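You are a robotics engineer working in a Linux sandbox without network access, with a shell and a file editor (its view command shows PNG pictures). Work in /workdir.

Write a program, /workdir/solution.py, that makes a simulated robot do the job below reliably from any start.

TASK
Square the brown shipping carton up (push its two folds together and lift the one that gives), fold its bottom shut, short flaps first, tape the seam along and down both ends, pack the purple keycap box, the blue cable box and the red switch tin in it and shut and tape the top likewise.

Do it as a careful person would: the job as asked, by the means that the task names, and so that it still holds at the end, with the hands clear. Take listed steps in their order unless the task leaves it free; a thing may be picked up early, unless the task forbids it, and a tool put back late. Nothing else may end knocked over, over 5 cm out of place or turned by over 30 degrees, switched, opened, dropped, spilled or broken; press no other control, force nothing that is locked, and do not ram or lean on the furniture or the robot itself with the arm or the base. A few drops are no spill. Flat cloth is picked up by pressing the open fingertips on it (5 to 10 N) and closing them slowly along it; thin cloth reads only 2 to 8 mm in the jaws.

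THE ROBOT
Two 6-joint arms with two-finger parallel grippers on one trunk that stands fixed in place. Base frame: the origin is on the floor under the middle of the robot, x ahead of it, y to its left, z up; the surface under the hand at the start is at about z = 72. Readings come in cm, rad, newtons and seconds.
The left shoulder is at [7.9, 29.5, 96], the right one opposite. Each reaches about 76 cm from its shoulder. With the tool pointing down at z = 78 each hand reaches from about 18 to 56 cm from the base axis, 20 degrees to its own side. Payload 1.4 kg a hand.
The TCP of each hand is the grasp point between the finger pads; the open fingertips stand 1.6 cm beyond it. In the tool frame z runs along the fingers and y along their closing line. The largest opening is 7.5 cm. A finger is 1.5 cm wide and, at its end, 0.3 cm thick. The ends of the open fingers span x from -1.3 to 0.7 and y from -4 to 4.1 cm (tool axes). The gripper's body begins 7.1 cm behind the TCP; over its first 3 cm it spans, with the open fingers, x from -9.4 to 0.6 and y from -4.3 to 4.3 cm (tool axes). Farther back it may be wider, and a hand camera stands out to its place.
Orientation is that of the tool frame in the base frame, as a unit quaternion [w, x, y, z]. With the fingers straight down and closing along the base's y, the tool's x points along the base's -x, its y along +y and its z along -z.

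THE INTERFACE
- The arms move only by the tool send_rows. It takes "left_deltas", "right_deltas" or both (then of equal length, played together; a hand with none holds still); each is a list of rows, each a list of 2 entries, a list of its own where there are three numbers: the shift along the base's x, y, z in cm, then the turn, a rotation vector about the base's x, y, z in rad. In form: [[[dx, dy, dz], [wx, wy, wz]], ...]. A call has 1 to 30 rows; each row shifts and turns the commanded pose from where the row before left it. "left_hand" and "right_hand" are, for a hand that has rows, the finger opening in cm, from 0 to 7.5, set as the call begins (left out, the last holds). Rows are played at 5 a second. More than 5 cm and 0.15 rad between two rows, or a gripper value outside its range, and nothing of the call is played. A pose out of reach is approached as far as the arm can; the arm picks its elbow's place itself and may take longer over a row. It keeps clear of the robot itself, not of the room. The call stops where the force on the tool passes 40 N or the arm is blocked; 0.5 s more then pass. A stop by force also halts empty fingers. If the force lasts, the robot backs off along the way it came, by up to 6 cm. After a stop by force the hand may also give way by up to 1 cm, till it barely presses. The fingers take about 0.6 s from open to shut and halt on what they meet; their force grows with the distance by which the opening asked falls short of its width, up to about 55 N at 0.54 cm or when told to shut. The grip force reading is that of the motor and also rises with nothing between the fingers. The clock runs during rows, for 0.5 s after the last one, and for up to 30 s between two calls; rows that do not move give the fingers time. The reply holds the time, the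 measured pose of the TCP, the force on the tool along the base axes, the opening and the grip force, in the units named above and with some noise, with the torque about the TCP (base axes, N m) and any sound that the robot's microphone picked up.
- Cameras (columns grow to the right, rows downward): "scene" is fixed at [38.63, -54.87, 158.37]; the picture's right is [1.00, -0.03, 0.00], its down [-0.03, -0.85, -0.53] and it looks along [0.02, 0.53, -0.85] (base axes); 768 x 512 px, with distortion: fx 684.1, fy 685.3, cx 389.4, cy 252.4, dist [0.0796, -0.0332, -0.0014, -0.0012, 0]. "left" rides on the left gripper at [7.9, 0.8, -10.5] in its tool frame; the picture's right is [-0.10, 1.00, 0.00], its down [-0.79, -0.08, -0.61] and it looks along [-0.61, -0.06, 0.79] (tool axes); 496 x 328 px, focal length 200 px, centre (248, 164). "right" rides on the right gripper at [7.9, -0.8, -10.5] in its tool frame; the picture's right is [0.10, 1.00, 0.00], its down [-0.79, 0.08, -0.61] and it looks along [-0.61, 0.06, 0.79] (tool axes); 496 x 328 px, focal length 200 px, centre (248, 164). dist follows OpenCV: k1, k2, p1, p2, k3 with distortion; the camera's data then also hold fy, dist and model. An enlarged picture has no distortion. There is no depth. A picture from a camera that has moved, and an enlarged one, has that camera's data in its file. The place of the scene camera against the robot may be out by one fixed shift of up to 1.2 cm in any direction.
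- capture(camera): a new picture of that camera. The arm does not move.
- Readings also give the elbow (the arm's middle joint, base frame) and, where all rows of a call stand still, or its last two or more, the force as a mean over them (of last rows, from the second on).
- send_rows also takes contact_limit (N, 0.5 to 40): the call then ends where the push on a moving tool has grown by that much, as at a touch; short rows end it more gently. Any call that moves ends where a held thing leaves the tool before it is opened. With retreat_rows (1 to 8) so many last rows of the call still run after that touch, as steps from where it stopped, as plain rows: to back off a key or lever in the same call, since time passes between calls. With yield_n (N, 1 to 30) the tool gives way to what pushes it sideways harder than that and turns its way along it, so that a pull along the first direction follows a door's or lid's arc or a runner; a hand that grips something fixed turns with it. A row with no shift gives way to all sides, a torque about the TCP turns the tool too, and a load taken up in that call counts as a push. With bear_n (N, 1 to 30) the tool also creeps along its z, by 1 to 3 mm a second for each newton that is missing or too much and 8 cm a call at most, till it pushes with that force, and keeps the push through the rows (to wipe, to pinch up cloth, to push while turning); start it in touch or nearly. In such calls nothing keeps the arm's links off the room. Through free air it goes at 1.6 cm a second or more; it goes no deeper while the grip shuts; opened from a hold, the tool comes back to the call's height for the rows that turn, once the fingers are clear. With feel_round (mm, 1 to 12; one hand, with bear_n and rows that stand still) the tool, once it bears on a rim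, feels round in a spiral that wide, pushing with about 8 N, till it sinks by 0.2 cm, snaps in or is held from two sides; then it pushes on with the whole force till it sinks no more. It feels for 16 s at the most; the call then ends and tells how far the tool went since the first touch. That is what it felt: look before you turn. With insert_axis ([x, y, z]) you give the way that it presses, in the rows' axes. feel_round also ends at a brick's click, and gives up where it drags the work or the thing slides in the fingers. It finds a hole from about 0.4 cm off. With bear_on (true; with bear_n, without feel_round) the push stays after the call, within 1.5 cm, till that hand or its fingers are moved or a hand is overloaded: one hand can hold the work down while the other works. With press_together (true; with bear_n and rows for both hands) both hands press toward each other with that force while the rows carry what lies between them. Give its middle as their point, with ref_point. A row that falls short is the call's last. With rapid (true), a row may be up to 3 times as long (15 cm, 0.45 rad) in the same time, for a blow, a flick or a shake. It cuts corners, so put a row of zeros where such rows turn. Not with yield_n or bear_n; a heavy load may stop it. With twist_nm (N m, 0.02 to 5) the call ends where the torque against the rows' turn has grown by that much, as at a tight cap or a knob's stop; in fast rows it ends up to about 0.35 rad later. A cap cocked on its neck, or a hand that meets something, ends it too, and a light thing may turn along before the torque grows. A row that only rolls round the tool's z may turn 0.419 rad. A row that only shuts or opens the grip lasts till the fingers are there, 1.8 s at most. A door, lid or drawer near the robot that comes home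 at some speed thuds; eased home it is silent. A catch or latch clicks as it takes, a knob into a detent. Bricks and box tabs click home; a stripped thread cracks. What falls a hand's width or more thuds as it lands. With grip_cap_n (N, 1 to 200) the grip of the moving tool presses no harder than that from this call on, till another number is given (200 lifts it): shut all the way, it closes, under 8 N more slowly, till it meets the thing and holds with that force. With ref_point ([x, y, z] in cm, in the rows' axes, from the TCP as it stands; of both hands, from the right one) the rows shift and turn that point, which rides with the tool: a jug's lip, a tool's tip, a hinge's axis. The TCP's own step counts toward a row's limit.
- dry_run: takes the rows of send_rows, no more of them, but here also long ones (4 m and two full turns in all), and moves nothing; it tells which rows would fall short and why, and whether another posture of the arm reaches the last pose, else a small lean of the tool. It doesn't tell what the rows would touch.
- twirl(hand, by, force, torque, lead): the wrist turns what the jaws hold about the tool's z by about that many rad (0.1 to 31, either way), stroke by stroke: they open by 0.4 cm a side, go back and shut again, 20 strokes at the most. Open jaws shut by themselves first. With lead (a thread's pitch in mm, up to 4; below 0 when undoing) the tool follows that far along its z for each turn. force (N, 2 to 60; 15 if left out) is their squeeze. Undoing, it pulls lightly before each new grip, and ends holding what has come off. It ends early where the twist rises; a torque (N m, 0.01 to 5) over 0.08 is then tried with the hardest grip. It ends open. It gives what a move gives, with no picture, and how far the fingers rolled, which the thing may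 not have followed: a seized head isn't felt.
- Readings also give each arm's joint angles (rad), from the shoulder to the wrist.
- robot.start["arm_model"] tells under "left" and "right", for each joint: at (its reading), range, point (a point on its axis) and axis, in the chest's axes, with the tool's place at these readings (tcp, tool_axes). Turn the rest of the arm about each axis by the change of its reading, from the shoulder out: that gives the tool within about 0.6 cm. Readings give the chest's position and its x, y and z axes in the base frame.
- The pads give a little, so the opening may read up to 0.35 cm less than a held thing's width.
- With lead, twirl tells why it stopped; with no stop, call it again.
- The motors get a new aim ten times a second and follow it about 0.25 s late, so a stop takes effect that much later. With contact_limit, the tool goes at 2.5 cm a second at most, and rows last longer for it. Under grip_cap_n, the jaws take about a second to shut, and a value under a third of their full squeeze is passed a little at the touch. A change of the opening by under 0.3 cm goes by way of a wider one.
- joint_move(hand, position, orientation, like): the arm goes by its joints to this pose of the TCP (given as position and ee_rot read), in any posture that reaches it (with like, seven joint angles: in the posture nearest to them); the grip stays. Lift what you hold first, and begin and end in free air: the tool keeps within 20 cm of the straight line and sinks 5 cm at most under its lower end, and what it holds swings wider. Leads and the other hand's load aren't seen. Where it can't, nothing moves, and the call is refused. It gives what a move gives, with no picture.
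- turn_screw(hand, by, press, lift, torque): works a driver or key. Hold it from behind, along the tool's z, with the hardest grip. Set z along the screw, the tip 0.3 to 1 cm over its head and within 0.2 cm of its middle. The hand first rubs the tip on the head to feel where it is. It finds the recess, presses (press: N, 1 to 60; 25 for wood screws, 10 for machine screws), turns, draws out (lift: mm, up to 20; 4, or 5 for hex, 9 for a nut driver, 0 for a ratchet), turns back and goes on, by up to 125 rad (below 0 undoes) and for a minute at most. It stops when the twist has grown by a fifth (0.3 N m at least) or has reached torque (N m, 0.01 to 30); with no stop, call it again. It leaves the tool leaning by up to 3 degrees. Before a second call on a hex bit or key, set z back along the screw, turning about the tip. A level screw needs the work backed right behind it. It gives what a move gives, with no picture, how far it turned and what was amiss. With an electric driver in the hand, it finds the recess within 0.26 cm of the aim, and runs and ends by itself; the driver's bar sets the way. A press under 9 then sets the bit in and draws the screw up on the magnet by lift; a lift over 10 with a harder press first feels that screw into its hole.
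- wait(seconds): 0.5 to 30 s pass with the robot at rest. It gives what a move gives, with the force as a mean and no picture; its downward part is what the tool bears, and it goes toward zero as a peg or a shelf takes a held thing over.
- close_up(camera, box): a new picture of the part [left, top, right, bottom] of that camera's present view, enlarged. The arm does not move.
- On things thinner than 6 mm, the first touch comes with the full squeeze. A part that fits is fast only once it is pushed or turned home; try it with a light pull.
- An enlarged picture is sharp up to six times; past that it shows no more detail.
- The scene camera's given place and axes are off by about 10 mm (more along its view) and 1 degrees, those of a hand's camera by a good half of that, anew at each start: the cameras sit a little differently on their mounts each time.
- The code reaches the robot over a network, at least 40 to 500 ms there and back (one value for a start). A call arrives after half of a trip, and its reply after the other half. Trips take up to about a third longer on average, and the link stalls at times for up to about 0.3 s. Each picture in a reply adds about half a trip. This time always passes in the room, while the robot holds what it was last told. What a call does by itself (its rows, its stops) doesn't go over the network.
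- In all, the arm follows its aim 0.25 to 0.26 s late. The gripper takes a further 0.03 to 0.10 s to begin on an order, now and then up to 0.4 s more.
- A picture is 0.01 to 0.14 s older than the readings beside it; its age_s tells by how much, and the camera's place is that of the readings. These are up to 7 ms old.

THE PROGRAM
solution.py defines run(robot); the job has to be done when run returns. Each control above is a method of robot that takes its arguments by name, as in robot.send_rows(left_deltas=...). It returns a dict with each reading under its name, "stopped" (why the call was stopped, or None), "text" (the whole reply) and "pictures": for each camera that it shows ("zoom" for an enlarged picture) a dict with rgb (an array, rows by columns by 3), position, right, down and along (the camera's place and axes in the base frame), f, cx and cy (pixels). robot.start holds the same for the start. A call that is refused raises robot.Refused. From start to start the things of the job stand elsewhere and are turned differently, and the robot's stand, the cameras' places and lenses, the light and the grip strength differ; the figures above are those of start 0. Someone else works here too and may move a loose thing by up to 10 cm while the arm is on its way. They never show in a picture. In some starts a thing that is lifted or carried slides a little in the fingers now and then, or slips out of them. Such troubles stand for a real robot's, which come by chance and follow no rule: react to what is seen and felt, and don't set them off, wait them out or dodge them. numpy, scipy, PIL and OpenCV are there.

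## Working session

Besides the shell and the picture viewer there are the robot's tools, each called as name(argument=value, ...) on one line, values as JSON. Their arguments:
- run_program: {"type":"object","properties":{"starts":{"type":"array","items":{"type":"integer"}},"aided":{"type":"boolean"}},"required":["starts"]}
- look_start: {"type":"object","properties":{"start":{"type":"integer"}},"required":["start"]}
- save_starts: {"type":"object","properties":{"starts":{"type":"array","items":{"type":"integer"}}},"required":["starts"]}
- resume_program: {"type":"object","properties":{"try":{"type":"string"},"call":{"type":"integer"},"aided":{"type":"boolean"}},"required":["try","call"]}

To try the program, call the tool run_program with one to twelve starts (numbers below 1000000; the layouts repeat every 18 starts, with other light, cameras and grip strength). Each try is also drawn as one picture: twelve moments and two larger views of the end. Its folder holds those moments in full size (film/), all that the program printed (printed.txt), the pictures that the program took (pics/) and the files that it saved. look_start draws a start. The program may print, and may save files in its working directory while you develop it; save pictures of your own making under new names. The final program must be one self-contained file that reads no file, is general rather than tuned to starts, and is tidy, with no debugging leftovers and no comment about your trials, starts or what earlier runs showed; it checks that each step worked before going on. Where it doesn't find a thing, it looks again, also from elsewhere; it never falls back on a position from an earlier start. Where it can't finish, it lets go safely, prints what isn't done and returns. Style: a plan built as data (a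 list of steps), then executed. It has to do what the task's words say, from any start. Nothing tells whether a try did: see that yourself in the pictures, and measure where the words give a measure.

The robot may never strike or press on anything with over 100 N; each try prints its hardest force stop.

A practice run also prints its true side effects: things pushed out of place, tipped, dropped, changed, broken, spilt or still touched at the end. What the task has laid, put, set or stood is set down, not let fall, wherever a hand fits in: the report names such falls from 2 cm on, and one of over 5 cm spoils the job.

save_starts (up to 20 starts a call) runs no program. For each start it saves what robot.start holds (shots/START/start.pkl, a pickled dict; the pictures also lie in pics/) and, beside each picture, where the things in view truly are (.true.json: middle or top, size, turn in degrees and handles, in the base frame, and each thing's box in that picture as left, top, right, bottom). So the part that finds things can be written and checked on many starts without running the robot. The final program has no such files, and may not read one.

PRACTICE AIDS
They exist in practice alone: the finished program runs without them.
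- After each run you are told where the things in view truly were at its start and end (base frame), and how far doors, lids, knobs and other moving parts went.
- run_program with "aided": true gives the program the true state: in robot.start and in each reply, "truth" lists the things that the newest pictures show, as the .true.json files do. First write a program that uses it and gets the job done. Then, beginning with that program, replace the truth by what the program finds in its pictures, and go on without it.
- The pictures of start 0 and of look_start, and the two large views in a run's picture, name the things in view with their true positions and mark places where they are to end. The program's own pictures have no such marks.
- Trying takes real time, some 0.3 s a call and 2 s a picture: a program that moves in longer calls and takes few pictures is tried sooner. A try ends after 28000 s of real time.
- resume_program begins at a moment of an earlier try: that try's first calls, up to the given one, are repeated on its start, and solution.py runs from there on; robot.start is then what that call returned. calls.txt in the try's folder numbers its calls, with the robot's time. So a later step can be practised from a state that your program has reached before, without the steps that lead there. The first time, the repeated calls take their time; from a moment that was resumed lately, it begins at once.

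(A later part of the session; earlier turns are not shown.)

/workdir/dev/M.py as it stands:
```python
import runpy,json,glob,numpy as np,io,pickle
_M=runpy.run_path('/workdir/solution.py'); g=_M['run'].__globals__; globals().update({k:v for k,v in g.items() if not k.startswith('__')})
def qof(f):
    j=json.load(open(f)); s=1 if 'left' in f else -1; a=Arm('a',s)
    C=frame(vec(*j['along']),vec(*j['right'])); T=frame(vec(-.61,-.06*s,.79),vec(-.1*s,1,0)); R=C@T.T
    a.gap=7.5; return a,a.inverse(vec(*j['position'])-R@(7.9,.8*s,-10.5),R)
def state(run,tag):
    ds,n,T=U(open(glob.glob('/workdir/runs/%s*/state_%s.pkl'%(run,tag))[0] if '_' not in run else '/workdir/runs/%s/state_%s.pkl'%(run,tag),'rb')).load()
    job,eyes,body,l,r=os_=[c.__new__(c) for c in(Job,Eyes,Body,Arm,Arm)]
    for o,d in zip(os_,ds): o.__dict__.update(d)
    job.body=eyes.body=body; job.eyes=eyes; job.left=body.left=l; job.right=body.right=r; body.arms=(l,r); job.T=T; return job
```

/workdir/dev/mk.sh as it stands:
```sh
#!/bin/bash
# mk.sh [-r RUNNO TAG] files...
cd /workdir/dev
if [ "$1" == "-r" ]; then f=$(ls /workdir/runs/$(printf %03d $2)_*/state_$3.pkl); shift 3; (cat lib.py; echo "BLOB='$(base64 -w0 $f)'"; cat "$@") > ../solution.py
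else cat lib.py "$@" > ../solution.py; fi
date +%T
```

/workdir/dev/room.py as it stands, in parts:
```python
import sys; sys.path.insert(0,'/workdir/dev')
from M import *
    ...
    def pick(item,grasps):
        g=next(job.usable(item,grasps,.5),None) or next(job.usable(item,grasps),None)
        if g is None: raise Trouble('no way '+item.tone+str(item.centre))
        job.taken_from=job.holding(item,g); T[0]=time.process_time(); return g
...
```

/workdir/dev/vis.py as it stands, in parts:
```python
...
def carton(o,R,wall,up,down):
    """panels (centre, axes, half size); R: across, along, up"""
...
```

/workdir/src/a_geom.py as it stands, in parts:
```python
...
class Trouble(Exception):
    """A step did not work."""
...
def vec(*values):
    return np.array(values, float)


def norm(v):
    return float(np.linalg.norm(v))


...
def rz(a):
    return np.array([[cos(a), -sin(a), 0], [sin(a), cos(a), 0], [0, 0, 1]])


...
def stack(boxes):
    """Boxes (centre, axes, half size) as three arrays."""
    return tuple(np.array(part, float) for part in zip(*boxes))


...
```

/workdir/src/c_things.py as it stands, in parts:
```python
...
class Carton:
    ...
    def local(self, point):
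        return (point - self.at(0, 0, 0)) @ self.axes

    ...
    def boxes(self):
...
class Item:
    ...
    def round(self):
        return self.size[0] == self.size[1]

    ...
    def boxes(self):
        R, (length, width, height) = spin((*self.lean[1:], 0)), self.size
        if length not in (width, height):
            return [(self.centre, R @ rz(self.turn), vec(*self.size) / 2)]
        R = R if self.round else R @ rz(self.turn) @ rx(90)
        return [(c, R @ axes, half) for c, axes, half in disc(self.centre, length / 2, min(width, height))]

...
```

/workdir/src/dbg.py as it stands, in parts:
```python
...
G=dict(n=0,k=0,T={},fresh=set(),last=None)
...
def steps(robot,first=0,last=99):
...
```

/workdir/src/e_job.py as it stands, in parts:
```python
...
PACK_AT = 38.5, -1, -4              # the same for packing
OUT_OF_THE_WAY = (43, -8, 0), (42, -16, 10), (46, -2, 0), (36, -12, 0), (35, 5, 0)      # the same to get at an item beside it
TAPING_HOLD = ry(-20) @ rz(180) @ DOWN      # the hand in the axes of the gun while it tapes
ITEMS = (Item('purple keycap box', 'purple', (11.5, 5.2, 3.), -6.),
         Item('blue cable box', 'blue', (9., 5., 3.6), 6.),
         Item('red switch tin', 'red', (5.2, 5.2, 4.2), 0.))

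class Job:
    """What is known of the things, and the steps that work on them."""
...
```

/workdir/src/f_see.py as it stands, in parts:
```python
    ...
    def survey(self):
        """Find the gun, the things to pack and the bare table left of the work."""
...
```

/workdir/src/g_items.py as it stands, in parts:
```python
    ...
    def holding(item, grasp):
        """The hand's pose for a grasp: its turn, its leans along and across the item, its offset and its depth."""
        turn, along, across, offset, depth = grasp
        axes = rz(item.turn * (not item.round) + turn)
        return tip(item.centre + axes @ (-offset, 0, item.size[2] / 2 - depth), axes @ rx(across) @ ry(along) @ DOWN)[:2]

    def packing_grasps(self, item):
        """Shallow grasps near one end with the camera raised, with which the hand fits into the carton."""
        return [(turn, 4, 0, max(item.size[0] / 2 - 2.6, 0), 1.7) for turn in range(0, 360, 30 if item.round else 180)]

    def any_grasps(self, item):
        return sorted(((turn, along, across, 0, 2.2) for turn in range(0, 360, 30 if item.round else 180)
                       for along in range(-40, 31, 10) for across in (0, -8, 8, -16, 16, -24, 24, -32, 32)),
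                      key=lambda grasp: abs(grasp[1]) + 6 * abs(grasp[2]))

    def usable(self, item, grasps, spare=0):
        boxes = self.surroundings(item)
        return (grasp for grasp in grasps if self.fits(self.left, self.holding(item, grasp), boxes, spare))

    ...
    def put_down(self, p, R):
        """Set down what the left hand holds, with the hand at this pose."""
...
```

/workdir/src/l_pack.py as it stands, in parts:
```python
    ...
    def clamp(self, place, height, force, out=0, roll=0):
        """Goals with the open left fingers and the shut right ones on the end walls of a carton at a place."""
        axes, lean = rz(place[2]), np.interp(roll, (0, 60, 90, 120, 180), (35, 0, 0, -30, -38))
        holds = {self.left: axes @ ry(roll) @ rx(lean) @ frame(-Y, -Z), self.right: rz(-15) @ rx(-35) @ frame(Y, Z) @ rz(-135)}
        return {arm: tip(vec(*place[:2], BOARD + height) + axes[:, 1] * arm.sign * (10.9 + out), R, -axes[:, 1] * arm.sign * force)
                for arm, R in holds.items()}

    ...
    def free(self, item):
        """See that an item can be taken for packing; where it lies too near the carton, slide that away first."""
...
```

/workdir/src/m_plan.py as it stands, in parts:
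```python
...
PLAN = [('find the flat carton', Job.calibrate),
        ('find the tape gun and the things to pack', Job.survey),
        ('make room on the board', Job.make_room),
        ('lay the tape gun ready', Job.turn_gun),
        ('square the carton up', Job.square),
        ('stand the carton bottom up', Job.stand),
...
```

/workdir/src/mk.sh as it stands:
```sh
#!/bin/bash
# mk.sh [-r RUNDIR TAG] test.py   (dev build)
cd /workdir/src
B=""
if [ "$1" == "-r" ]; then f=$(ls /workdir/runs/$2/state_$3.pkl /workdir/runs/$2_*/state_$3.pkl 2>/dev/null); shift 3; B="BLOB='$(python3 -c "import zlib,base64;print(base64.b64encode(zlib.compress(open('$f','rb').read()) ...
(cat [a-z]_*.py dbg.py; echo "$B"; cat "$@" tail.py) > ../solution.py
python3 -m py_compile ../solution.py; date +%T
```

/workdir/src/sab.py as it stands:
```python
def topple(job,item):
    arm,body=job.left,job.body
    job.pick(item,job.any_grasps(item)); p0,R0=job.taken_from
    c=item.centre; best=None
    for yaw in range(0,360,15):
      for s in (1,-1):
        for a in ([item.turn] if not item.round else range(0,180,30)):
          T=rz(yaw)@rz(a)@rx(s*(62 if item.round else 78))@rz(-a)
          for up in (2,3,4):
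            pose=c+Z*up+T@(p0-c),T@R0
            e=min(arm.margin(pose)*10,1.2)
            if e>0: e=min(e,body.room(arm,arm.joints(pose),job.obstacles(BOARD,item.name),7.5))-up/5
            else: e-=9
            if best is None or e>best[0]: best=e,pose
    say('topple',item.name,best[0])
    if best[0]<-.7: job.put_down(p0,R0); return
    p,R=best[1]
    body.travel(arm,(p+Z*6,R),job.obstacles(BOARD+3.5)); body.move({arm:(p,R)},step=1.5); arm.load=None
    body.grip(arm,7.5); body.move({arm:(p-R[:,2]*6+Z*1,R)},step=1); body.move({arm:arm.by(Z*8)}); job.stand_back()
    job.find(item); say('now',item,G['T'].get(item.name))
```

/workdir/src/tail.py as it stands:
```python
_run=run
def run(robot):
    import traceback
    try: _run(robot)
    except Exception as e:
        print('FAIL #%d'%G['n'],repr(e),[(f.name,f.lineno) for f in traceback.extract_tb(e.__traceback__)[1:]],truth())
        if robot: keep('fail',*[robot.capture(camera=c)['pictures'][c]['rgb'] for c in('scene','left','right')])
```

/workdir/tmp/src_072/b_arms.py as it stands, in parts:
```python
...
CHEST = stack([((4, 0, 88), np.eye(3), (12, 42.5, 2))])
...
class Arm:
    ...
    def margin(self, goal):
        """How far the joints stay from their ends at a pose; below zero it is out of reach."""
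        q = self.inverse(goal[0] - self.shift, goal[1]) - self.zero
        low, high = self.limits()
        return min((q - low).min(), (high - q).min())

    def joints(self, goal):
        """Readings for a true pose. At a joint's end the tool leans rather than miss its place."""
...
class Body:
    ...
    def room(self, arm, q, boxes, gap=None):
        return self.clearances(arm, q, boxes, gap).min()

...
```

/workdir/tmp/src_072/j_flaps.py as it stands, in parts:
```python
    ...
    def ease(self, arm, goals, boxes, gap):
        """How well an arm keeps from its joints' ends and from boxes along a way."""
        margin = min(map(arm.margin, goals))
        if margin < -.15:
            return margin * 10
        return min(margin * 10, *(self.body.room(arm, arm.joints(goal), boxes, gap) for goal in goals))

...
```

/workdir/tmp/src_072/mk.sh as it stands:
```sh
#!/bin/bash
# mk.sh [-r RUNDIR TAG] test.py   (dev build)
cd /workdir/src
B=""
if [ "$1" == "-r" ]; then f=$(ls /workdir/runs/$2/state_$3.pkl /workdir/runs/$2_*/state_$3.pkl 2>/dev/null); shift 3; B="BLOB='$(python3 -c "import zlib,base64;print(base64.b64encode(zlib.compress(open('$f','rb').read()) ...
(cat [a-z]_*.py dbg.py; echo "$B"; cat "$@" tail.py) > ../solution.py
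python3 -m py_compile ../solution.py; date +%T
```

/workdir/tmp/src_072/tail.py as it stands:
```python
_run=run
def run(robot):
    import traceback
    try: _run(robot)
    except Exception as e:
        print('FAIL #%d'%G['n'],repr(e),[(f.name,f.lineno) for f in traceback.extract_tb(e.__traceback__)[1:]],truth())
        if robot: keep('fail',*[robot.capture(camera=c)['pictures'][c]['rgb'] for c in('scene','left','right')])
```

```bash
cd /workdir; cat > /tmp/a.py <<'E'
import sys; sys.path.insert(0,'/workdir/dev')
from M import *
from multiprocessing import Pool
job=state('066_start50','13'); job.handled=set()
for a in job.body.arms: a.q=a.rest
for pl in (PACK_AT,)+OUT_OF_THE_WAY+((45.2,-16,45),):
    o=[]
    for out in (0,3.5):
        g_=job.clamp(pl,5.5,0,out); o+=[a.margin(g_[a]) for a in job.body.arms]+[job.body.room(a,a.joints(g_[a]),CHEST,7.5) for a in job.body.arms]
    print(pl,np.round(o,2).tolist())
c0=job.carton
def one(a):
    name,x,y,t=a
    it=replace(job.items[name],x=x,y=y,turn=t,lean=np.zeros(3)); keepi=job.items; job.items={name:it}; job.carton=c0
    try:
        pts=np.mgrid[-1:2,-1:2,0:1].reshape(3,-1).T*it.size/2@rz(t).T+it.centre
        l=np.abs([c0.local(p) for p in pts])
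        if ((l[:,0]<7.7)&(l[:,1]<10.7)).any(): return ' '
        if any(job.usable(it,job.any_grasps(it))): return '.'
        got=[]; job.slide_carton=got.append; job.go=lambda *a:0; job.set_aside=lambda *a:0; job.on_its_way=None
        try: job.free(it); return str(OUT_OF_THE_WAY.index(got[0]))
        except Trouble: return '#'
    finally: job.items=keepi
with Pool(4) as p:
    R=[[''.join(p.map(one,[(n,x,y,t) for y in range(25,-21,-3)])) for x in range(57,20,-3)] for n,t in (('red switch tin',0),('blue cable box',0),('blue cable box',80),('purple keycap box',20))]
for x,r in zip(range(57,20,-3),zip(*R)): print(x,' | '.join(r))
E
time OMP_NUM_THREADS=1 python3 /tmp/a.py
```

```text
(38.5, -1, -4) [0.62, 0.66, 1.26, 2.15, 0.58, 0.61, 1.26, 2.15]
(43, -8, 0) [0.7, 0.58, 1.26, 2.15, 0.67, 0.56, 1.26, 2.15]
(42, -16, 10) [0.96, 0.56, 1.26, 2.15, 0.91, 0.56, 1.26, 2.15]
(46, -2, 0) [0.64, 0.63, 1.26, 2.15, 0.62, 0.6, 1.26, 2.15]
(36, -12, 0) [0.8, 0.56, 1.26, 2.15, 0.75, 0.56, 1.26, 2.15]
(35, 5, 0) [0.59, 0.72, 1.26, 2.15, 0.38, 0.7, 1.26, 2.15]
(45.2, -16, 45) [0.88, 0.47, 1.26, 2.15, 0.72, 0.14, 1.26, 2.15]
57 ...........144## | .......1111##### | ...........33### | .....0011##4####
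54 ..........33444# | .......333###### | .........33334## | ......33########
51 .......333334444 | .....     3##### | ......333334#### | ....         ###
48 .....         44 | .....         44 | ....         ### | ....         4##
45 .....         44 | ....0         44 | ....          ## | ....          4#
42 .....         42 | ....0         44 | ....          ## | ....          44
39 .....         4. | ....0         44 | ....          #2 | ....          44
36 .....         4. | ....0         4. | ....          #2 | ....0         44
33 .....         .. | ....0         4. | ....          .2 | ....0         4.
30 .....         .. | ....0         .. | ....          .. | ....0         22
27 ......000000.... | .....         .. | ......0000000... | .....         42
24 ..........000... | ....00111#####4. | .......0000000.. | .....00111####42
21 .......00000000. | ....00011####### | .......0000000.. | .....00011#####4
real	0m53.853s
user	1m39.317s
sys	0m0.208s
```

```bash
cd /workdir/src; cat > t2.py <<'E'
def misplace(job,name,x,y,turn):
    orig=job.put_in
    def put_in(item):
        if item.name!=name or G.get('did'): return orig(item)
        G['did']=1
        g=job.pick(item,job.packing_grasps(item)); job.on_its_way=item
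        best=max((job.holding(replace(item,x=x,y=y,turn=turn,lean=vec(1,0,0)),(t,)+g[1:]) for t in range(0,360,30 if item.round else 180)),key=lambda p:job.ease(job.left,[p],stack(job.carton.boxes()),6))
        job.put_down(*best); raise Trouble('SABOTAGE')
    Job.put_in=lambda s,item:put_in(item)
def sabotage(job):
    b=job.board[:2]
    if norm(b-(38,-24.6))<1.3 and 'red switch tin' not in job.handled: topple(job,job.items['red switch tin'])
    if norm(b-(41,-19))<2: misplace(job,'red switch tin',27,9,0)
    if norm(b-(43,-10))<2: misplace(job,'blue cable box',39,14.5,0)
def run(robot):
    PLAN[1]=('survey',lambda job:(job.survey(),sabotage(job)))
    G['max']=6; steps(robot)
E
./mk.sh sab.py t2.py
```

```text
10:52:00
```

run_program(starts=[202,203,204,205,206,207,208,209,210,211,212,213], aided=true)

```text
start 202: the program ran to its end; ended at 960 s after 512 calls; force stops 0; side effects: oc switches is still touched; picture: runs/075_start202/film.png
truly, at the start (base frame, cm): brown shipping carton middle [38.4, -11.1, 73.1], turned -90.0 degrees; purple keycap box middle [48.4, 21.3, 74.2], turned 127.0 degrees; brown shipping carton inside top [34.2, -11.1, 80.7], turned -90.0 degrees; blue cable box middle [42.9, 7.6, 74.7], turned -68.0 degrees; red switch tin middle [54.6, 3.0, 75.0], turned 14.0 degrees; brown shipping carton back wall middle [38.3, -26.1, 74.0], turned to 178.0 degrees (shut 90.0, open 0.0); brown shipping carton back bottom flap middle [29.7, -26.1, 74.0], turned to 0.0 degrees (shut 90.0, open 0.0); packing board middle [41.3, -18.6, 72.4], turned -90.0 degrees; brown shipping carton right bottom flap middle [30.1, -29.1, 73.3], turned to -0.0 degrees (shut 90.0, open 0.0); brown shipping carton right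 wall middle [38.3, -29.2, 73.3], turned to 2.0 degrees (shut 90.0, open 0.0); brown shipping carton front bottom flap middle [29.7, -11.1, 73.1], turned to 0.0 degrees (shut 90.0, open 0.0); brown shipping carton left bottom flap middle [30.2, -8.1, 73.7], turned to 0.0 degrees (shut 90.0, open 0.0); brown shipping carton left wall middle [38.4, -8.1, 73.7], turned to 2.0 degrees (shut 90.0, open 0.0); brown shipping carton back top flap middle [46.9, -26.2, 74.0], turned to 0.0 degrees (shut 90.0, open 0.0); brown shipping carton right top flap middle [46.5, -29.2, 73.3], turned to -0.0 degrees (shut 90.0, open 0.0); brown shipping carton front top flap middle [47.0, -11.2, 73.1], turned to 0.0 degrees (shut 90.0, open 0.0)
truly, at the end (base frame, cm): brown shipping carton middle [47.3, -2.3, 77.9], turned -96.0 degrees; blue cable box middle [39.0, 4.8, 75.4], turned 173.0 degrees; red switch tin middle [28.8, 11.7, 80.9], turned -105.0 degrees; brown shipping carton left top flap middle [40.8, 9.1, 86.1], turned to 0.0 degrees (shut 90.0, open 0.0); brown shipping carton left wall middle [40.8, 9.1, 77.9], turned to 89.8 degrees (shut 90.0, open 0.0); brown shipping carton back top flap middle [32.1, -0.8, 86.5], turned to 1.3 degrees (shut 90.0, open 0.0); brown shipping carton back wall middle [32.0, -0.7, 77.9], turned to 90.2 degrees (shut 90.0, open 0.0); brown shipping carton left bottom flap middle [40.4, 5.3, 73.4], turned to 89.8 degrees (shut 90.0, open 0.0); brown shipping carton back bottom flap middle [35.8, -1.2, 73.1], turned to 90.0 degrees (shut 90.0, open 0.0); brown shipping carton front bottom flap middle [43.5, -1.9, 73.1], turned to 90.1 degrees (shut 90.0, open 0.0); brown shipping carton front top flap middle [47.3, -2.3, 86.5], turned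 to 0.4 degrees (shut 90.0, open 0.0); brown shipping carton right bottom flap middle [38.9, -8.4, 73.4], turned to 89.8 degrees (shut 90.0, open 0.0); brown shipping carton right top flap middle [38.5, -12.2, 86.1], turned to -0.4 degrees (shut 90.0, open 0.0); brown shipping carton right wall middle [38.5, -12.2, 77.9], turned to 89.8 degrees (shut 90.0, open 0.0); packing board middle [41.4, -18.7, 72.4], turned -90.0 degrees; folded purple t-shirt middle [34.3, 54.9, 75.1], turned -89.0 degrees
truly, parts that move: brown shipping carton back wall turns from 90 (shut) to 0 (open) degrees: 178 at the start, 45.6 to 178 on the way, 90.2 at the end; brown shipping carton back bottom flap turns from 90 (shut) to 0 (open) degrees: 0 at the start, -1.5 to 90.3 on the way, 90 at the end; brown shipping carton right bottom flap turns from 90 (shut) to 0 (open) degrees: -0 at the start, -1.5 to 127.9 on the way, 89.8 at the end; brown shipping carton right wall turns from 90 (shut) to 0 (open) degrees: 2 at the start, 2 to 134.4 on the way, 89.8 at the end; brown shipping carton front bottom flap turns from 90 (shut) to 0 (open) degrees: 0 at the start, -3.3 to 90.3 on the way, 90.1 at the end; brown shipping carton left bottom flap turns from 90 (shut) to 0 (open) degrees: 0 at the start, 0 to 131.7 on the way, 89.8 at the end; brown shipping carton left wall turns from 90 (shut) to 0 (open) degrees: 2 at the start, 2 to 134.4 on the way, 89.8 at the end; brown shipping carton back top flap turns from 90 (shut) to 0 (open) degrees: 0 at the start, -0.7 to 4.8 on the way, 1.3 at the end
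14:422 15:448 clock 959.1 T [39.6 -1.5 77.9] -6 t90 w90 b 89 90 89 90 t 0 1 0 0
#470 SABOTAGE [('pack', 1967), ('<lambda>', 2196), ('put_in', 2195)]
FAIL #509 ValueError('not enough values to unpack (expected 3, got 0)') [('run', 2204), ('steps', 2163), ('attempt', 2066), ('pack', 1964), ('free', 1956), ('set_aside', 1311), ('shelf_places', 1298), ('box_gap', 111)] T [39.6 -1.5 77.9] -6 t90 w90 b 89 90 89 90 t 0 1 0 0

start 203: the program ran to its end; ended at 1269 s after 709 calls; force stops 0; side effects: none; picture: runs/075_start203/film.png
truly, at the start (base frame, cm): brown shipping carton middle [48.9, -17.2, 73.1], turned -89.0 degrees; purple keycap box middle [38.4, 8.3, 74.4], turned 178.0 degrees; brown shipping carton inside top [44.7, -17.2, 80.7], turned -89.0 degrees; blue cable box middle [51.5, 3.7, 74.7], turned 100.0 degrees; red switch tin middle [59.0, 12.2, 75.0], turned -10.0 degrees; folded purple t-shirt middle [44.5, 49.9, 75.1], turned -89.0 degrees; brown shipping carton left bottom flap middle [40.6, -14.3, 73.7], turned to 0.0 degrees (shut 90.0, open 0.0); brown shipping carton front bottom flap middle [40.3, -17.3, 73.1], turned to 0.0 degrees (shut 90.0, open 0.0); folded purple t-shirt middle [44.2, 50.2, 73.0], turned -91.0 degrees; brown shipping carton back bottom flap middle [40.6, -32.3, 74.0], turned to 0.0 degrees (shut 90.0, open 0.0); brown shipping carton left wall middle [48.9, -14.1, 73.7], turned to 2.0 degrees (shut 90.0, open 0.0); brown shipping carton right bottom flap middle [41.0, -35.3, 73.3], turned to -0.0 degrees (shut 90.0, open 0.0); brown shipping carton back wall middle [49.2, -32.1, 74.0], turned to 178.0 degrees (shut 90.0, open 0.0); packing board middle [52.1, -24.6, 72.4], turned -89.0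 degrees; brown shipping carton right wall middle [49.3, -35.2, 73.3], turned to 2.0 degrees (shut 90.0, open 0.0); brown shipping carton left top flap middle [57.1, -14.0, 73.7], turned to 0.0 degrees (shut 90.0, open 0.0)
truly, at the end (base frame, cm): brown shipping carton middle [51.9, -10.7, 77.9], turned -44.0 degrees; folded purple t-shirt middle [44.5, 49.9, 75.1], turned -89.0 degrees; folded purple t-shirt middle [44.2, 50.2, 73.0], turned -91.0 degrees
truly, parts that move: brown shipping carton left bottom flap turns from 90 (shut) to 0 (open) degrees: 0 at the start, 0 to 128.7 on the way, 89.7 at the end; brown shipping carton front bottom flap turns from 90 (shut) to 0 (open) degrees: 0 at the start, -2.3 to 90.3 on the way, 90 at the end; brown shipping carton back bottom flap turns from 90 (shut) to 0 (open) degrees: 0 at the start, -1.3 to 90.3 on the way, 90 at the end; brown shipping carton left wall turns from 90 (shut) to 0 (open) degrees: 2 at the start, 2 to 133.4 on the way, 89.8 at the end; brown shipping carton right bottom flap turns from 90 (shut) to 0 (open) degrees: -0 at the start, -0.2 to 134.1 on the way, 89.7 at the end; brown shipping carton back wall turns from 90 (shut) to 0 (open) degrees: 178 at the start, 46.6 to 178 on the way, 90.2 at the end; brown shipping carton right wall turns from 90 (shut) to 0 (open) degrees: 2 at the start, 2 to 133.4 on the way, 89.8 at the end; brown shipping carton left top flap turns from 90 (shut) to 0 (open) degrees: 0 at the start, 0 to 127.1 on the way, 89.9 at the end
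23:708 24:709 clock 1269.2 T? [ 46.5 -16.2  77.9] 46 t90 w90? b 89? 90? 89? 90? t 89? 90? 89? 90?

start 204: the program ran to its end; ended at 1444 s after 706 calls; force stops 0; side effects: none; picture: runs/075_start204/film.png
truly, at the start (base frame, cm): brown shipping carton middle [34.1, -14.3, 73.1], turned -80.0 degrees; purple keycap box middle [24.6, 6.9, 74.4], turned 166.0 degrees; brown shipping carton inside top [29.9, -15.0, 80.7], turned -80.0 degrees; blue cable box middle [32.8, 17.0, 74.5], turned -94.0 degrees; red switch tin middle [48.1, 10.8, 75.0], turned 36.0 degrees; packing board middle [37.4, -22.9, 72.4], turned -92.0 degrees; brown shipping carton left wall middle [33.6, -11.3, 73.7], turned to 2.0 degrees (shut 90.0, open 0.0); brown shipping carton back wall middle [36.7, -29.0, 74.0], turned to 178.0 degrees (shut 90.0, open 0.0); brown shipping carton front bottom flap middle [25.6, -15.7, 73.1], turned to 0.0 degrees (shut 90.0, open 0.0); brown shipping carton left bottom flap middle [25.4, -12.7, 73.7], turned to 0.0 degrees (shut 90.0, open 0.0); brown shipping carton back bottom flap middle [28.1, -30.5, 74.0], turned to 0.0 degrees (shut 90.0, open 0.0); brown shipping carton front top flap middle [42.6, -12.8, 73.1], turned to 0.0 degrees (shut 90.0, open 0.0); brown shipping carton left top flap middle [41.7, -9.9, 73.7], turned to 0.0 degrees (shut 90.0, open 0.0); brown shipping carton back top flap middle [45.2, -27.5, 74.0], turned to 0.0 degrees (shut 90.0, open 0.0); red tape gun middle [34.9, -51.6, 75.8], turned 3.0 degrees; folded purple t-shirt middle [29.5, 49.9, 75.1], turned -89.0 degrees
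truly, at the end (base frame, cm): brown shipping carton middle [51.6, -11.0, 77.9], turned -45.0 degrees; red tape gun middle [35.4, -51.5, 75.8], turned 3.0 degrees; brown shipping carton back top flap middle [43.4, -19.2, 82.7], turned to 90.0 degrees (shut 90.0, open 0.0); brown shipping carton back wall middle [40.7, -21.9, 77.9], turned to 90.3 degrees (shut 90.0, open 0.0)
truly, parts that move: brown shipping carton left wall turns from 90 (shut) to 0 (open) degrees: 2 at the start, 2 to 134.2 on the way, 89.7 at the end; brown shipping carton back wall turns from 90 (shut) to 0 (open) degrees: 178 at the start, 45.8 to 178 on the way, 90.3 at the end; brown shipping carton front bottom flap turns from 90 (shut) to 0 (open) degrees: 0 at the start, -1.7 to 90.3 on the way, 90 at the end; brown shipping carton left bottom flap turns from 90 (shut) to 0 (open) degrees: 0 at the start, -3 to 137.3 on the way, 89.7 at the end; brown shipping carton back bottom flap turns from 90 (shut) to 0 (open) degrees: 0 at the start, -1.8 to 90.3 on the way, 90 at the end; brown shipping carton front top flap turns from 90 (shut) to 0 (open) degrees: 0 at the start, -0.8 to 90.2 on the way, 90.2 at the end; brown shipping carton left top flap turns from 90 (shut) to 0 (open) degrees: 0 at the start, -0.5 to 131.1 on the way, 89.9 at the end; brown shipping carton back top flap turns from 90 (shut) to 0 (open) degrees: 0 at the start, -2.5 to 90.3 on the way, 90 at the end
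23:705 24:706 clock 1444.3 T [ 46.2 -16.4  77.9] 45 t90 w90 b 89? 90? 89? 90? t 89? 90 89? 90?

start 205: the program ran to its end; ended at 1590 s after 725 calls; force stops 1, the hardest at 40 N; side effects: none; picture: runs/075_start205/film.png
truly, at the start (base frame, cm): purple keycap box middle [39.7, 6.3, 74.4], turned 39.0 degrees; brown shipping carton inside top [33.7, -19.7, 80.7], turned -90.0 degrees; blue cable box middle [58.0, 3.8, 74.7], turned 92.0 degrees; red switch tin middle [27.9, -3.7, 75.0], turned 162.0 degrees; folded purple t-shirt middle [34.5, 44.9, 75.1], turned -89.0 degrees; folded purple t-shirt middle [34.2, 45.2, 73.0], turned -91.0 degrees; brown shipping carton left bottom flap middle [29.7, -16.7, 73.7], turned to 0.0 degrees (shut 90.0, open 0.0); brown shipping carton front bottom flap middle [29.3, -19.7, 73.1], turned to 0.0 degrees (shut 90.0, open 0.0); brown shipping carton left wall middle [37.9, -16.7, 73.7], turned to 2.0 degrees (shut 90.0, open 0.0); brown shipping carton back bottom flap middle [29.1, -34.7, 74.0], turned to 0.0 degrees (shut 90.0, open 0.0); brown shipping carton back wall middle [37.8, -34.7, 74.0], turned to 178.0 degrees (shut 90.0, open 0.0); packing board middle [40.8, -27.3, 72.4], turned -90.0 degrees; brown shipping carton right bottom flap middle [29.5, -37.7, 73.3], turned to -0.0 degrees (shut 90.0, open 0.0); brown shipping carton right wall middle [37.8, -37.8, 73.3], turned to 2.0 degrees (shut 90.0, open 0.0); brown shipping carton left top flap middle [46.2, -16.8, 73.7], turned to 0.0 degrees (shut 90.0, open 0.0); brown shipping carton front top flap middle [46.5, -19.8, 73.1], turned to 0.0 degrees (shut 90.0, open 0.0)
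truly, at the end (base frame, cm): brown shipping carton middle [51.1, -11.2, 77.9], turned -46.0 degrees; folded purple t-shirt middle [34.5, 44.9, 75.1], turned -89.0 degrees; folded purple t-shirt middle [34.2, 45.2, 73.0], turned -91.0 degrees; red tape gun middle [38.9, -57.2, 75.8], turned 5.0 degrees
truly, parts that move: brown shipping carton left bottom flap turns from 90 (shut) to 0 (open) degrees: 0 at the start, -0.2 to 134.7 on the way, 89.7 at the end; brown shipping carton front bottom flap turns from 90 (shut) to 0 (open) degrees: 0 at the start, -2.3 to 90.3 on the way, 90 at the end; brown shipping carton left wall turns from 90 (shut) to 0 (open) degrees: 2 at the start, 2 to 133.2 on the way, 89.7 at the end; brown shipping carton back bottom flap turns from 90 (shut) to 0 (open) degrees: 0 at the start, -2.3 to 90.3 on the way, 89.9 at the end; brown shipping carton back wall turns from 90 (shut) to 0 (open) degrees: 178 at the start, 46.8 to 178 on the way, 90.3 at the end; brown shipping carton right bottom flap turns from 90 (shut) to 0 (open) degrees: -0 at the start, -0.7 to 131.2 on the way, 89.7 at the end; brown shipping carton right wall turns from 90 (shut) to 0 (open) degrees: 2 at the start, 2 to 133.2 on the way, 89.7 at the end; brown shipping carton left top flap turns from 90 (shut) to 0 (open) degrees: 0 at the start, -0.2 to 131.1 on the way, 89.7 at the end
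23:724 24:725 clock 1589.4 T? [ 45.6 -16.5  77.9] 44 t90 w90? b 89? 89? 89? 90? t 89? 89? 89? 89?
#693 stopped in row 1 (right hand): the force on the tool passed its limit at 40 N (the reading [('return_gun', 1402), ('have_gun_at', 1391), ('move_gun', 1378)]

start 206: the program ran to its end; ended at 1534 s after 706 calls; force stops 0; side effects: none; picture: runs/075_start206/film.png
truly, at the start (base frame, cm): brown shipping carton middle [34.3, -20.6, 73.1], turned -92.0 degrees; purple keycap box middle [26.3, -2.0, 74.4], turned -55.0 degrees; brown shipping carton inside top [30.1, -20.4, 80.7], turned -92.0 degrees; blue cable box middle [34.3, 11.5, 74.4], turned -18.0 degrees; red switch tin middle [48.0, -3.7, 75.0], turned 14.0 degrees; brown shipping carton left bottom flap middle [26.1, -17.3, 73.7], turned to 0.0 degrees (shut 90.0, open 0.0); brown shipping carton left wall middle [34.3, -17.6, 73.7], turned to 2.0 degrees (shut 90.0, open 0.0); brown shipping carton back bottom flap middle [25.2, -35.3, 74.0], turned to 0.0 degrees (shut 90.0, open 0.0); brown shipping carton front bottom flap middle [25.6, -20.3, 73.1], turned to 0.0 degrees (shut 90.0, open 0.0); brown shipping carton back wall middle [33.8, -35.6, 74.0], turned to 178.0 degrees (shut 90.0, open 0.0); packing board middle [37.0, -28.2, 72.4], turned -92.0 degrees; brown shipping carton right bottom flap middle [25.5, -38.3, 73.3], turned to -0.0 degrees (shut 90.0, open 0.0); brown shipping carton right wall middle [33.7, -38.6, 73.3], turned to 2.0 degrees (shut 90.0, open 0.0); brown shipping carton back top flap middle [42.4, -35.8, 74.0], turned to 0.0 degrees (shut 90.0, open 0.0); brown shipping carton left top flap middle [42.6, -17.8, 73.7], turned to 0.0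 degrees (shut 90.0, open 0.0); brown shipping carton front top flap middle [42.9, -20.8, 73.1], turned to 0.0 degrees (shut 90.0, open 0.0)
truly, at the end (base frame, cm): brown shipping carton middle [51.0, -11.4, 77.9], turned -46.0 degrees; folded purple t-shirt middle [29.5, 44.9, 75.1], turned -89.0 degrees; red tape gun middle [36.0, -56.2, 75.8], turned 4.0 degrees; folded purple t-shirt middle [29.2, 45.2, 73.0], turned -91.0 degrees; brown shipping carton back top flap middle [42.7, -19.4, 82.7], turned to 89.9 degrees (shut 90.0, open 0.0); packing board middle [37.1, -28.2, 72.4], turned -92.0 degrees; brown shipping carton back wall middle [40.0, -22.1, 77.9], turned to 90.3 degrees (shut 90.0, open 0.0)
truly, parts that move: brown shipping carton left bottom flap turns from 90 (shut) to 0 (open) degrees: 0 at the start, -1.9 to 131.8 on the way, 89.7 at the end; brown shipping carton left wall turns from 90 (shut) to 0 (open) degrees: 2 at the start, 2 to 133.3 on the way, 89.7 at the end; brown shipping carton back bottom flap turns from 90 (shut) to 0 (open) degrees: 0 at the start, -2.1 to 90 on the way, 90 at the end; brown shipping carton front bottom flap turns from 90 (shut) to 0 (open) degrees: 0 at the start, -2.1 to 90.3 on the way, 90 at the end; brown shipping carton back wall turns from 90 (shut) to 0 (open) degrees: 178 at the start, 46.7 to 178 on the way, 90.3 at the end; brown shipping carton right bottom flap turns from 90 (shut) to 0 (open) degrees: -0 at the start, -0.1 to 130.5 on the way, 89.7 at the end; brown shipping carton right wall turns from 90 (shut) to 0 (open) degrees: 2 at the start, 2 to 133.3 on the way, 89.7 at the end; brown shipping carton back top flap turns from 90 (shut) to 0 (open) degrees: 0 at the start, -2.1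 to 90.3 on the way, 89.9 at the end
23:705 24:706 clock 1534.2 T [ 45.5 -16.8  77.9] 44 t90 w90 b 89? 90? 89? 90? t 89? 89 89? 89?

start 207: the program ran to its end; ended at 1624 s after 728 calls; force stops 0; side effects: none; picture: runs/075_start207/film.png
truly, at the start (base frame, cm): brown shipping carton middle [35.5, -10.0, 73.1], turned -24.0 degrees; purple keycap box middle [27.7, 22.7, 74.2], turned 172.0 degrees; brown shipping carton inside top [33.8, -13.8, 80.7], turned -24.0 degrees; blue cable box middle [57.6, 15.2, 74.7], turned -169.0 degrees; red switch tin middle [47.6, 9.6, 75.0], turned 110.0 degrees; brown shipping carton front bottom flap middle [32.0, -17.9, 73.1], turned to 0.0 degrees (shut 90.0, open 0.0); brown shipping carton left bottom flap middle [29.4, -16.3, 73.7], turned to 0.0 degrees (shut 90.0, open 0.0); packing board middle [38.2, -16.3, 72.4], turned -91.0 degrees; brown shipping carton left wall middle [32.7, -8.7, 73.7], turned to 2.0 degrees (shut 90.0, open 0.0); brown shipping carton back bottom flap middle [45.8, -23.9, 74.0], turned to 0.0 degrees (shut 90.0, open 0.0); brown shipping carton back wall middle [49.2, -16.0, 74.0], turned to 178.0 degrees (shut 90.0, open 0.0); brown shipping carton left top flap middle [36.0, -1.2, 73.7], turned to 0.0 degrees (shut 90.0, open 0.0); brown shipping carton front top flap middle [39.0, -2.0, 73.1], turned to 0.0 degrees (shut 90.0, open 0.0); folded purple t-shirt middle [29.5, 59.9, 75.1], turned -89.0 degrees; brown shipping carton back top flap middle [52.7, -8.0, 74.0], turned to 0.0 degrees (shut 90.0, open 0.0); red tape gun middle [36.2, -45.1, 75.8], turned 4.0 degrees
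truly, at the end (base frame, cm): brown shipping carton middle [51.5, -11.1, 77.9], turned -46.0 degrees; red tape gun middle [37.5, -44.9, 75.8], turned 5.0 degrees; brown shipping carton back top flap middle [43.2, -19.2, 82.7], turned to 89.9 degrees (shut 90.0, open 0.0); brown shipping carton back wall middle [40.5, -21.8, 77.9], turned to 90.2 degrees (shut 90.0, open 0.0)
truly, parts that move: brown shipping carton front bottom flap turns from 90 (shut) to 0 (open) degrees: 0 at the start, -2.2 to 90.3 on the way, 90 at the end; brown shipping carton left bottom flap turns from 90 (shut) to 0 (open) degrees: 0 at the start, -1.3 to 134 on the way, 89.7 at the end; brown shipping carton left wall turns from 90 (shut) to 0 (open) degrees: 2 at the start, 2 to 134.6 on the way, 89.8 at the end; brown shipping carton back bottom flap turns from 90 (shut) to 0 (open) degrees: 0 at the start, -1.4 to 90.3 on the way, 90 at the end; brown shipping carton back wall turns from 90 (shut) to 0 (open) degrees: 178 at the start, 45.4 to 178 on the way, 90.2 at the end; brown shipping carton left top flap turns from 90 (shut) to 0 (open) degrees: 0 at the start, -1.9 to 131.1 on the way, 90 at the end; brown shipping carton front top flap turns from 90 (shut) to 0 (open) degrees: 0 at the start, -1.2 to 90.3 on the way, 90.3 at the end; brown shipping carton back top flap turns from 90 (shut) to 0 (open) degrees: 0 at the start, -2.5 to 90.3 on the way, 89.9 at the end
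23:727 24:728 clock 1623.9 T [ 46.  -16.4  77.9] 44 t90 w90 b 89? 90? 89? 90? t 90? 89 90? 90?

start 208: the program ran to its end; ended at 1268 s after 666 calls; force stops 0; side effects: none; picture: runs/075_start208/film.png
truly, at the start (base frame, cm): brown shipping carton middle [44.5, -6.3, 73.1], turned -91.0 degrees; purple keycap box middle [36.7, 18.2, 74.4], turned 145.0 degrees; brown shipping carton inside top [40.3, -6.3, 80.7], turned -91.0 degrees; blue cable box middle [50.1, 26.3, 74.4], turned 38.0 degrees; red switch tin middle [54.0, 14.3, 75.0], turned -171.0 degrees; folded purple t-shirt middle [39.5, 59.9, 75.1], turned -89.0 degrees; folded purple t-shirt middle [39.2, 60.2, 73.0], turned -91.0 degrees; brown shipping carton back bottom flap middle [35.5, -21.1, 74.0], turned to 0.0 degrees (shut 90.0, open 0.0); brown shipping carton front bottom flap middle [35.8, -6.2, 73.1], turned to 0.0 degrees (shut 90.0, open 0.0); brown shipping carton left bottom flap middle [36.3, -3.2, 73.7], turned to 0.0 degrees (shut 90.0, open 0.0); brown shipping carton right bottom flap middle [35.8, -24.2, 73.3], turned to -0.0 degrees (shut 90.0, open 0.0); brown shipping carton back wall middle [44.1, -21.3, 74.0], turned to 178.0 degrees (shut 90.0, open 0.0); brown shipping carton left wall middle [44.5, -3.3, 73.7], turned to 2.0 degrees (shut 90.0, open 0.0); brown shipping carton right wall middle [44.1, -24.4, 73.3], turned to 2.0 degrees (shut 90.0, open 0.0); packing board middle [47.3, -13.9, 72.4], turned -91.0 degrees; brown shipping carton back top flap middle [52.8, -21.5, 74.0], turned to 0.0 degrees (shut 90.0, open 0.0)
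truly, at the end (base frame, cm): brown shipping carton middle [51.2, -11.5, 77.9], turned -45.0 degrees; folded blue shorts middle [37.0, -86.8, 72.7], turned -91.0 degrees; folded blue shorts middle [38.5, -87.0, 74.3], turned -89.0 degrees; red tape gun middle [46.0, -42.1, 75.8], turned 5.0 degrees; folded purple t-shirt middle [39.5, 59.9, 75.1], turned -89.0 degrees; folded purple t-shirt middle [39.2, 60.2, 73.0], turned -91.0 degrees; brown shipping carton back wall middle [40.3, -22.4, 77.9], turned to 90.2 degrees (shut 90.0, open 0.0); yellow tray middle [62.2, -65.5, 73.5], turned -90.0 degrees
truly, parts that move: brown shipping carton back bottom flap turns from 90 (shut) to 0 (open) degrees: 0 at the start, -1.5 to 90.3 on the way, 90 at the end; brown shipping carton front bottom flap turns from 90 (shut) to 0 (open) degrees: 0 at the start, -1.7 to 90.3 on the way, 90 at the end; brown shipping carton left bottom flap turns from 90 (shut) to 0 (open) degrees: 0 at the start, -1.3 to 134.8 on the way, 89.7 at the end; brown shipping carton right bottom flap turns from 90 (shut) to 0 (open) degrees: -0 at the start, -0.6 to 128.4 on the way, 89.7 at the end; brown shipping carton back wall turns from 90 (shut) to 0 (open) degrees: 178 at the start, 47 to 178 on the way, 90.2 at the end; brown shipping carton left wall turns from 90 (shut) to 0 (open) degrees: 2 at the start, 2 to 133 on the way, 89.8 at the end; brown shipping carton right wall turns from 90 (shut) to 0 (open) degrees: 2 at the start, 2 to 133 on the way, 89.8 at the end; brown shipping carton back top flap turns from 90 (shut) to 0 (open) degrees: 0 at the start, -2.2 to 90.3 on the way, 90 at the end
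23:665 24:666 clock 1268.2 T [ 45.8 -16.9  77.9] 45 t90 w90 b 89? 90? 89? 90? t 89? 90? 89? 90?

start 209: the program ran to its end; ended at 1464 s after 696 calls; force stops 0; side effects: none; picture: runs/075_start209/film.png
truly, at the start (base frame, cm): brown shipping carton middle [46.7, -13.6, 73.1], turned -46.0 degrees; purple keycap box middle [43.1, 14.8, 74.4], turned -11.0 degrees; brown shipping carton inside top [43.7, -16.5, 80.7], turned -46.0 degrees; blue cable box middle [54.8, 18.5, 74.6], turned -67.0 degrees; red switch tin middle [33.4, 6.0, 75.0], turned 11.0 degrees; brown shipping carton left bottom flap middle [38.7, -17.1, 73.7], turned to 0.0 degrees (shut 90.0, open 0.0); brown shipping carton front bottom flap middle [40.5, -19.5, 73.1], turned to 0.0 degrees (shut 90.0, open 0.0); brown shipping carton left wall middle [44.7, -11.4, 73.7], turned to 2.0 degrees (shut 90.0, open 0.0); packing board middle [48.0, -19.9, 72.4], turned -92.0 degrees; brown shipping carton back bottom flap middle [50.9, -30.4, 74.0], turned to 0.0 degrees (shut 90.0, open 0.0); brown shipping carton left top flap middle [50.6, -5.7, 73.7], turned to 0.0 degrees (shut 90.0, open 0.0); brown shipping carton right bottom flap middle [53.2, -32.3, 73.3], turned to -0.0 degrees (shut 90.0, open 0.0); brown shipping carton back wall middle [57.1, -24.4, 74.0], turned to 178.0 degrees (shut 90.0, open 0.0); brown shipping carton front top flap middle [53.0, -7.6, 73.1], turned to 0.0 degrees (shut 90.0, open 0.0); brown shipping carton back top flap middle [63.3, -18.4, 74.0], turned to 0.0 degrees (shut 90.0, open 0.0); red tape gun middle [45.6, -48.7, 75.8], turned 3.0 degrees
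truly, at the end (base frame, cm): brown shipping carton middle [51.3, -11.1, 77.9], turned -44.0 degrees; folded purple t-shirt middle [39.5, 54.9, 75.1], turned -89.0 degrees; folded purple t-shirt middle [39.2, 55.2, 73.0], turned -91.0 degrees
truly, parts that move: brown shipping carton left bottom flap turns from 90 (shut) to 0 (open) degrees: 0 at the start, -0.9 to 133.2 on the way, 89.7 at the end; brown shipping carton front bottom flap turns from 90 (shut) to 0 (open) degrees: 0 at the start, -1 to 90.3 on the way, 90 at the end; brown shipping carton left wall turns from 90 (shut) to 0 (open) degrees: 2 at the start, 2 to 135 on the way, 89.9 at the end; brown shipping carton back bottom flap turns from 90 (shut) to 0 (open) degrees: 0 at the start, -1.4 to 90.3 on the way, 90 at the end; brown shipping carton left top flap turns from 90 (shut) to 0 (open) degrees: 0 at the start, -2.1 to 131.1 on the way, 89.7 at the end; brown shipping carton right bottom flap turns from 90 (shut) to 0 (open) degrees: -0 at the start, -0 to 136.6 on the way, 89.7 at the end; brown shipping carton back wall turns from 90 (shut) to 0 (open) degrees: 178 at the start, 45 to 178 on the way, 90.1 at the end; brown shipping carton front top flap turns from 90 (shut) to 0 (open) degrees: 0 at the start, -1.6 to 90.1 on the way, 89.9 at the end
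23:695 24:696 clock 1463.9 T? [ 46.  -16.6  77.9] 46 t90 w90? b 89? 90? 89? 90? t 89? 89? 89? 89?

start 210: the program ran to its end; ended at 1412 s after 724 calls; force stops 0; side effects: none; picture: runs/075_start210/film.png
truly, at the start (base frame, cm): brown shipping carton middle [40.3, -2.2, 73.1], turned -93.0 degrees; purple keycap box middle [42.1, 16.5, 74.4], turned 171.0 degrees; brown shipping carton inside top [36.1, -1.9, 80.7], turned -93.0 degrees; blue cable box middle [46.9, 29.9, 74.5], turned -113.0 degrees; red switch tin middle [60.3, 24.0, 75.0], turned -89.0 degrees; brown shipping carton front bottom flap middle [31.7, -1.7, 73.1], turned to 0.0 degrees (shut 90.0, open 0.0); brown shipping carton left bottom flap middle [32.3, 1.3, 73.7], turned to 0.0 degrees (shut 90.0, open 0.0); brown shipping carton back bottom flap middle [30.8, -16.6, 74.0], turned to 0.0 degrees (shut 90.0, open 0.0); brown shipping carton right bottom flap middle [31.0, -19.7, 73.3], turned to -0.0 degrees (shut 90.0, open 0.0); brown shipping carton left wall middle [40.5, 0.8, 73.7], turned to 2.0 degrees (shut 90.0, open 0.0); brown shipping carton back wall middle [39.4, -17.2, 74.0], turned to 178.0 degrees (shut 90.0, open 0.0); packing board middle [42.9, -9.9, 72.4], turned -93.0 degrees; brown shipping carton right wall middle [39.3, -20.2, 73.3], turned to 2.0 degrees (shut 90.0, open 0.0); brown shipping carton left top flap middle [48.8, 0.3, 73.7], turned to 0.0 degrees (shut 90.0, open 0.0); brown shipping carton front top flap middle [49.0, -2.7, 73.1], turned to 0.0 degrees (shut 90.0, open 0.0); brown shipping carton back top flap middle [48.1, -17.7, 74.0], turned to 0.0 degrees (shut 90.0, open 0.0)
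truly, at the end (base frame, cm): brown shipping carton middle [51.5, -9.9, 77.9], turned -46.0 degrees; folded blue shorts middle [32.0, -86.8, 72.7], turned -91.0 degrees; folded blue shorts middle [33.5, -87.0, 74.3], turned -89.0 degrees; folded purple t-shirt middle [34.5, 59.9, 75.1], turned -89.0 degrees; folded purple t-shirt middle [34.2, 60.2, 73.0], turned -91.0 degrees; red tape gun middle [40.4, -38.4, 75.8], turned 1.0 degrees
truly, parts that move: brown shipping carton front bottom flap turns from 90 (shut) to 0 (open) degrees: 0 at the start, -1.9 to 90.3 on the way, 90 at the end; brown shipping carton left bottom flap turns from 90 (shut) to 0 (open) degrees: 0 at the start, -1.4 to 134.4 on the way, 89.7 at the end; brown shipping carton back bottom flap turns from 90 (shut) to 0 (open) degrees: 0 at the start, -1.7 to 90.2 on the way, 90 at the end; brown shipping carton right bottom flap turns from 90 (shut) to 0 (open) degrees: -0 at the start, -1.6 to 129.7 on the way, 89.7 at the end; brown shipping carton left wall turns from 90 (shut) to 0 (open) degrees: 2 at the start, 2 to 135 on the way, 89.8 at the end; brown shipping carton back wall turns from 90 (shut) to 0 (open) degrees: 178 at the start, 45 to 178 on the way, 90.2 at the end; brown shipping carton right wall turns from 90 (shut) to 0 (open) degrees: 2 at the start, 2 to 135 on the way, 89.8 at the end; brown shipping carton left top flap turns from 90 (shut) to 0 (open) degrees: 0 at the start, -0.1 to 129.7 on the way, 89.9 at the end
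23:723 24:724 clock 1411.8 T? [ 46.  -15.3  77.9] 44 t90 w90? b 89? 90? 89? 90? t 89? 90? 89? 90?
#421 SABOTAGE [('pack', 1967), ('<lambda>', 2196), ('put_in', 2195)]

start 211: the program ran to its end; ended at 319 s after 164 calls; force stops 0; side effects: none; picture: runs/075_start211/film.png
truly, at the start (base frame, cm): brown shipping carton middle [38.5, -13.6, 73.1], turned -88.0 degrees; purple keycap box middle [40.3, 8.5, 74.4], turned 102.0 degrees; brown shipping carton inside top [34.3, -13.7, 80.7], turned -88.0 degrees; blue cable box middle [58.6, 2.8, 74.7], turned -100.0 degrees; red switch tin middle [29.1, 11.1, 75.0], turned 50.0 degrees; brown shipping carton front bottom flap middle [29.9, -13.8, 73.1], turned to 0.0 degrees (shut 90.0, open 0.0); brown shipping carton left wall middle [38.5, -10.5, 73.7], turned to 2.0 degrees (shut 90.0, open 0.0); brown shipping carton left bottom flap middle [30.2, -10.8, 73.7], turned to 0.0 degrees (shut 90.0, open 0.0); packing board middle [41.8, -21.0, 72.4], turned -88.0 degrees; brown shipping carton back wall middle [39.0, -28.5, 74.0], turned to 178.0 degrees (shut 90.0, open 0.0); brown shipping carton back bottom flap middle [30.4, -28.8, 74.0], turned to 0.0 degrees (shut 90.0, open 0.0); brown shipping carton left top flap middle [46.7, -10.3, 73.7], turned to 0.0 degrees (shut 90.0, open 0.0); brown shipping carton front top flap middle [47.2, -13.3, 73.1], turned to 0.0 degrees (shut 90.0, open 0.0); brown shipping carton back top flap middle [47.6, -28.3, 74.0], turned to 0.0 degrees (shut 90.0, open 0.0); folded purple t-shirt middle [34.5, 54.9, 75.1], turned -89.0 degrees; folded purple t-shirt middle [34.2, 55.2, 73.0], turned -91.0 degrees
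truly, at the end (base frame, cm): brown shipping carton middle [38.5, -13.6, 73.1], turned -88.0 degrees; purple keycap box middle [51.9, 26.2, 73.5], turned 92.0 degrees; brown shipping carton inside top [34.3, -13.7, 80.7], turned -88.0 degrees; blue cable box middle [65.6, 1.4, 74.3], turned -96.0 degrees; red switch tin middle [27.3, 22.9, 74.1], turned 52.0 degrees; red tape gun middle [41.0, -49.8, 75.8], turned 7.0 degrees; brown shipping carton back bottom flap middle [30.4, -28.8, 74.0], turned to 0.0 degrees (shut 90.0, open 0.0); folded purple t-shirt middle [34.5, 54.9, 75.1], turned -89.0 degrees; brown shipping carton back wall middle [39.0, -28.5, 74.0], turned to 178.0 degrees (shut 90.0, open 0.0)
truly, parts that move: brown shipping carton front bottom flap turns from 90 (shut) to 0 (open) degrees: 0 at the start, 0 to 0 on the way, 0 at the end; brown shipping carton left wall turns from 90 (shut) to 0 (open) degrees: 2 at the start, 2 to 2 on the way, 2 at the end; brown shipping carton left bottom flap turns from 90 (shut) to 0 (open) degrees: 0 at the start, 0 to 0 on the way, 0 at the end; brown shipping carton back wall turns from 90 (shut) to 0 (open) degrees: 178 at the start, 178 to 178 on the way, 178 at the end; brown shipping carton back bottom flap turns from 90 (shut) to 0 (open) degrees: 0 at the start, 0 to 0 on the way, 0 at the end; brown shipping carton left top flap turns from 90 (shut) to 0 (open) degrees: 0 at the start, 0 to 0 on the way, 0 at the end; brown shipping carton front top flap turns from 90 (shut) to 0 (open) degrees: 0 at the start, 0 to 0 on the way, 0 at the end; brown shipping carton back top flap turns from 90 (shut) to 0 (open) degrees: 0 at the start, 0 to 0 on the way, 0 at the end
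GAVE UP 2 make room on the board
0:38 1:49 clock 318.6 T [ 38.8 -21.1  73.5] 2 t0 w178 b 0? 0 0? 0? t - 0? 0? 0?
#97 the blue cable box is not in the hand [('make_room', 1326), ('set_aside', 1309), ('pick', 1262)]
#124 the blue cable box is not in the hand [('make_room', 1326), ('set_aside', 1309), ('pick', 1262)]
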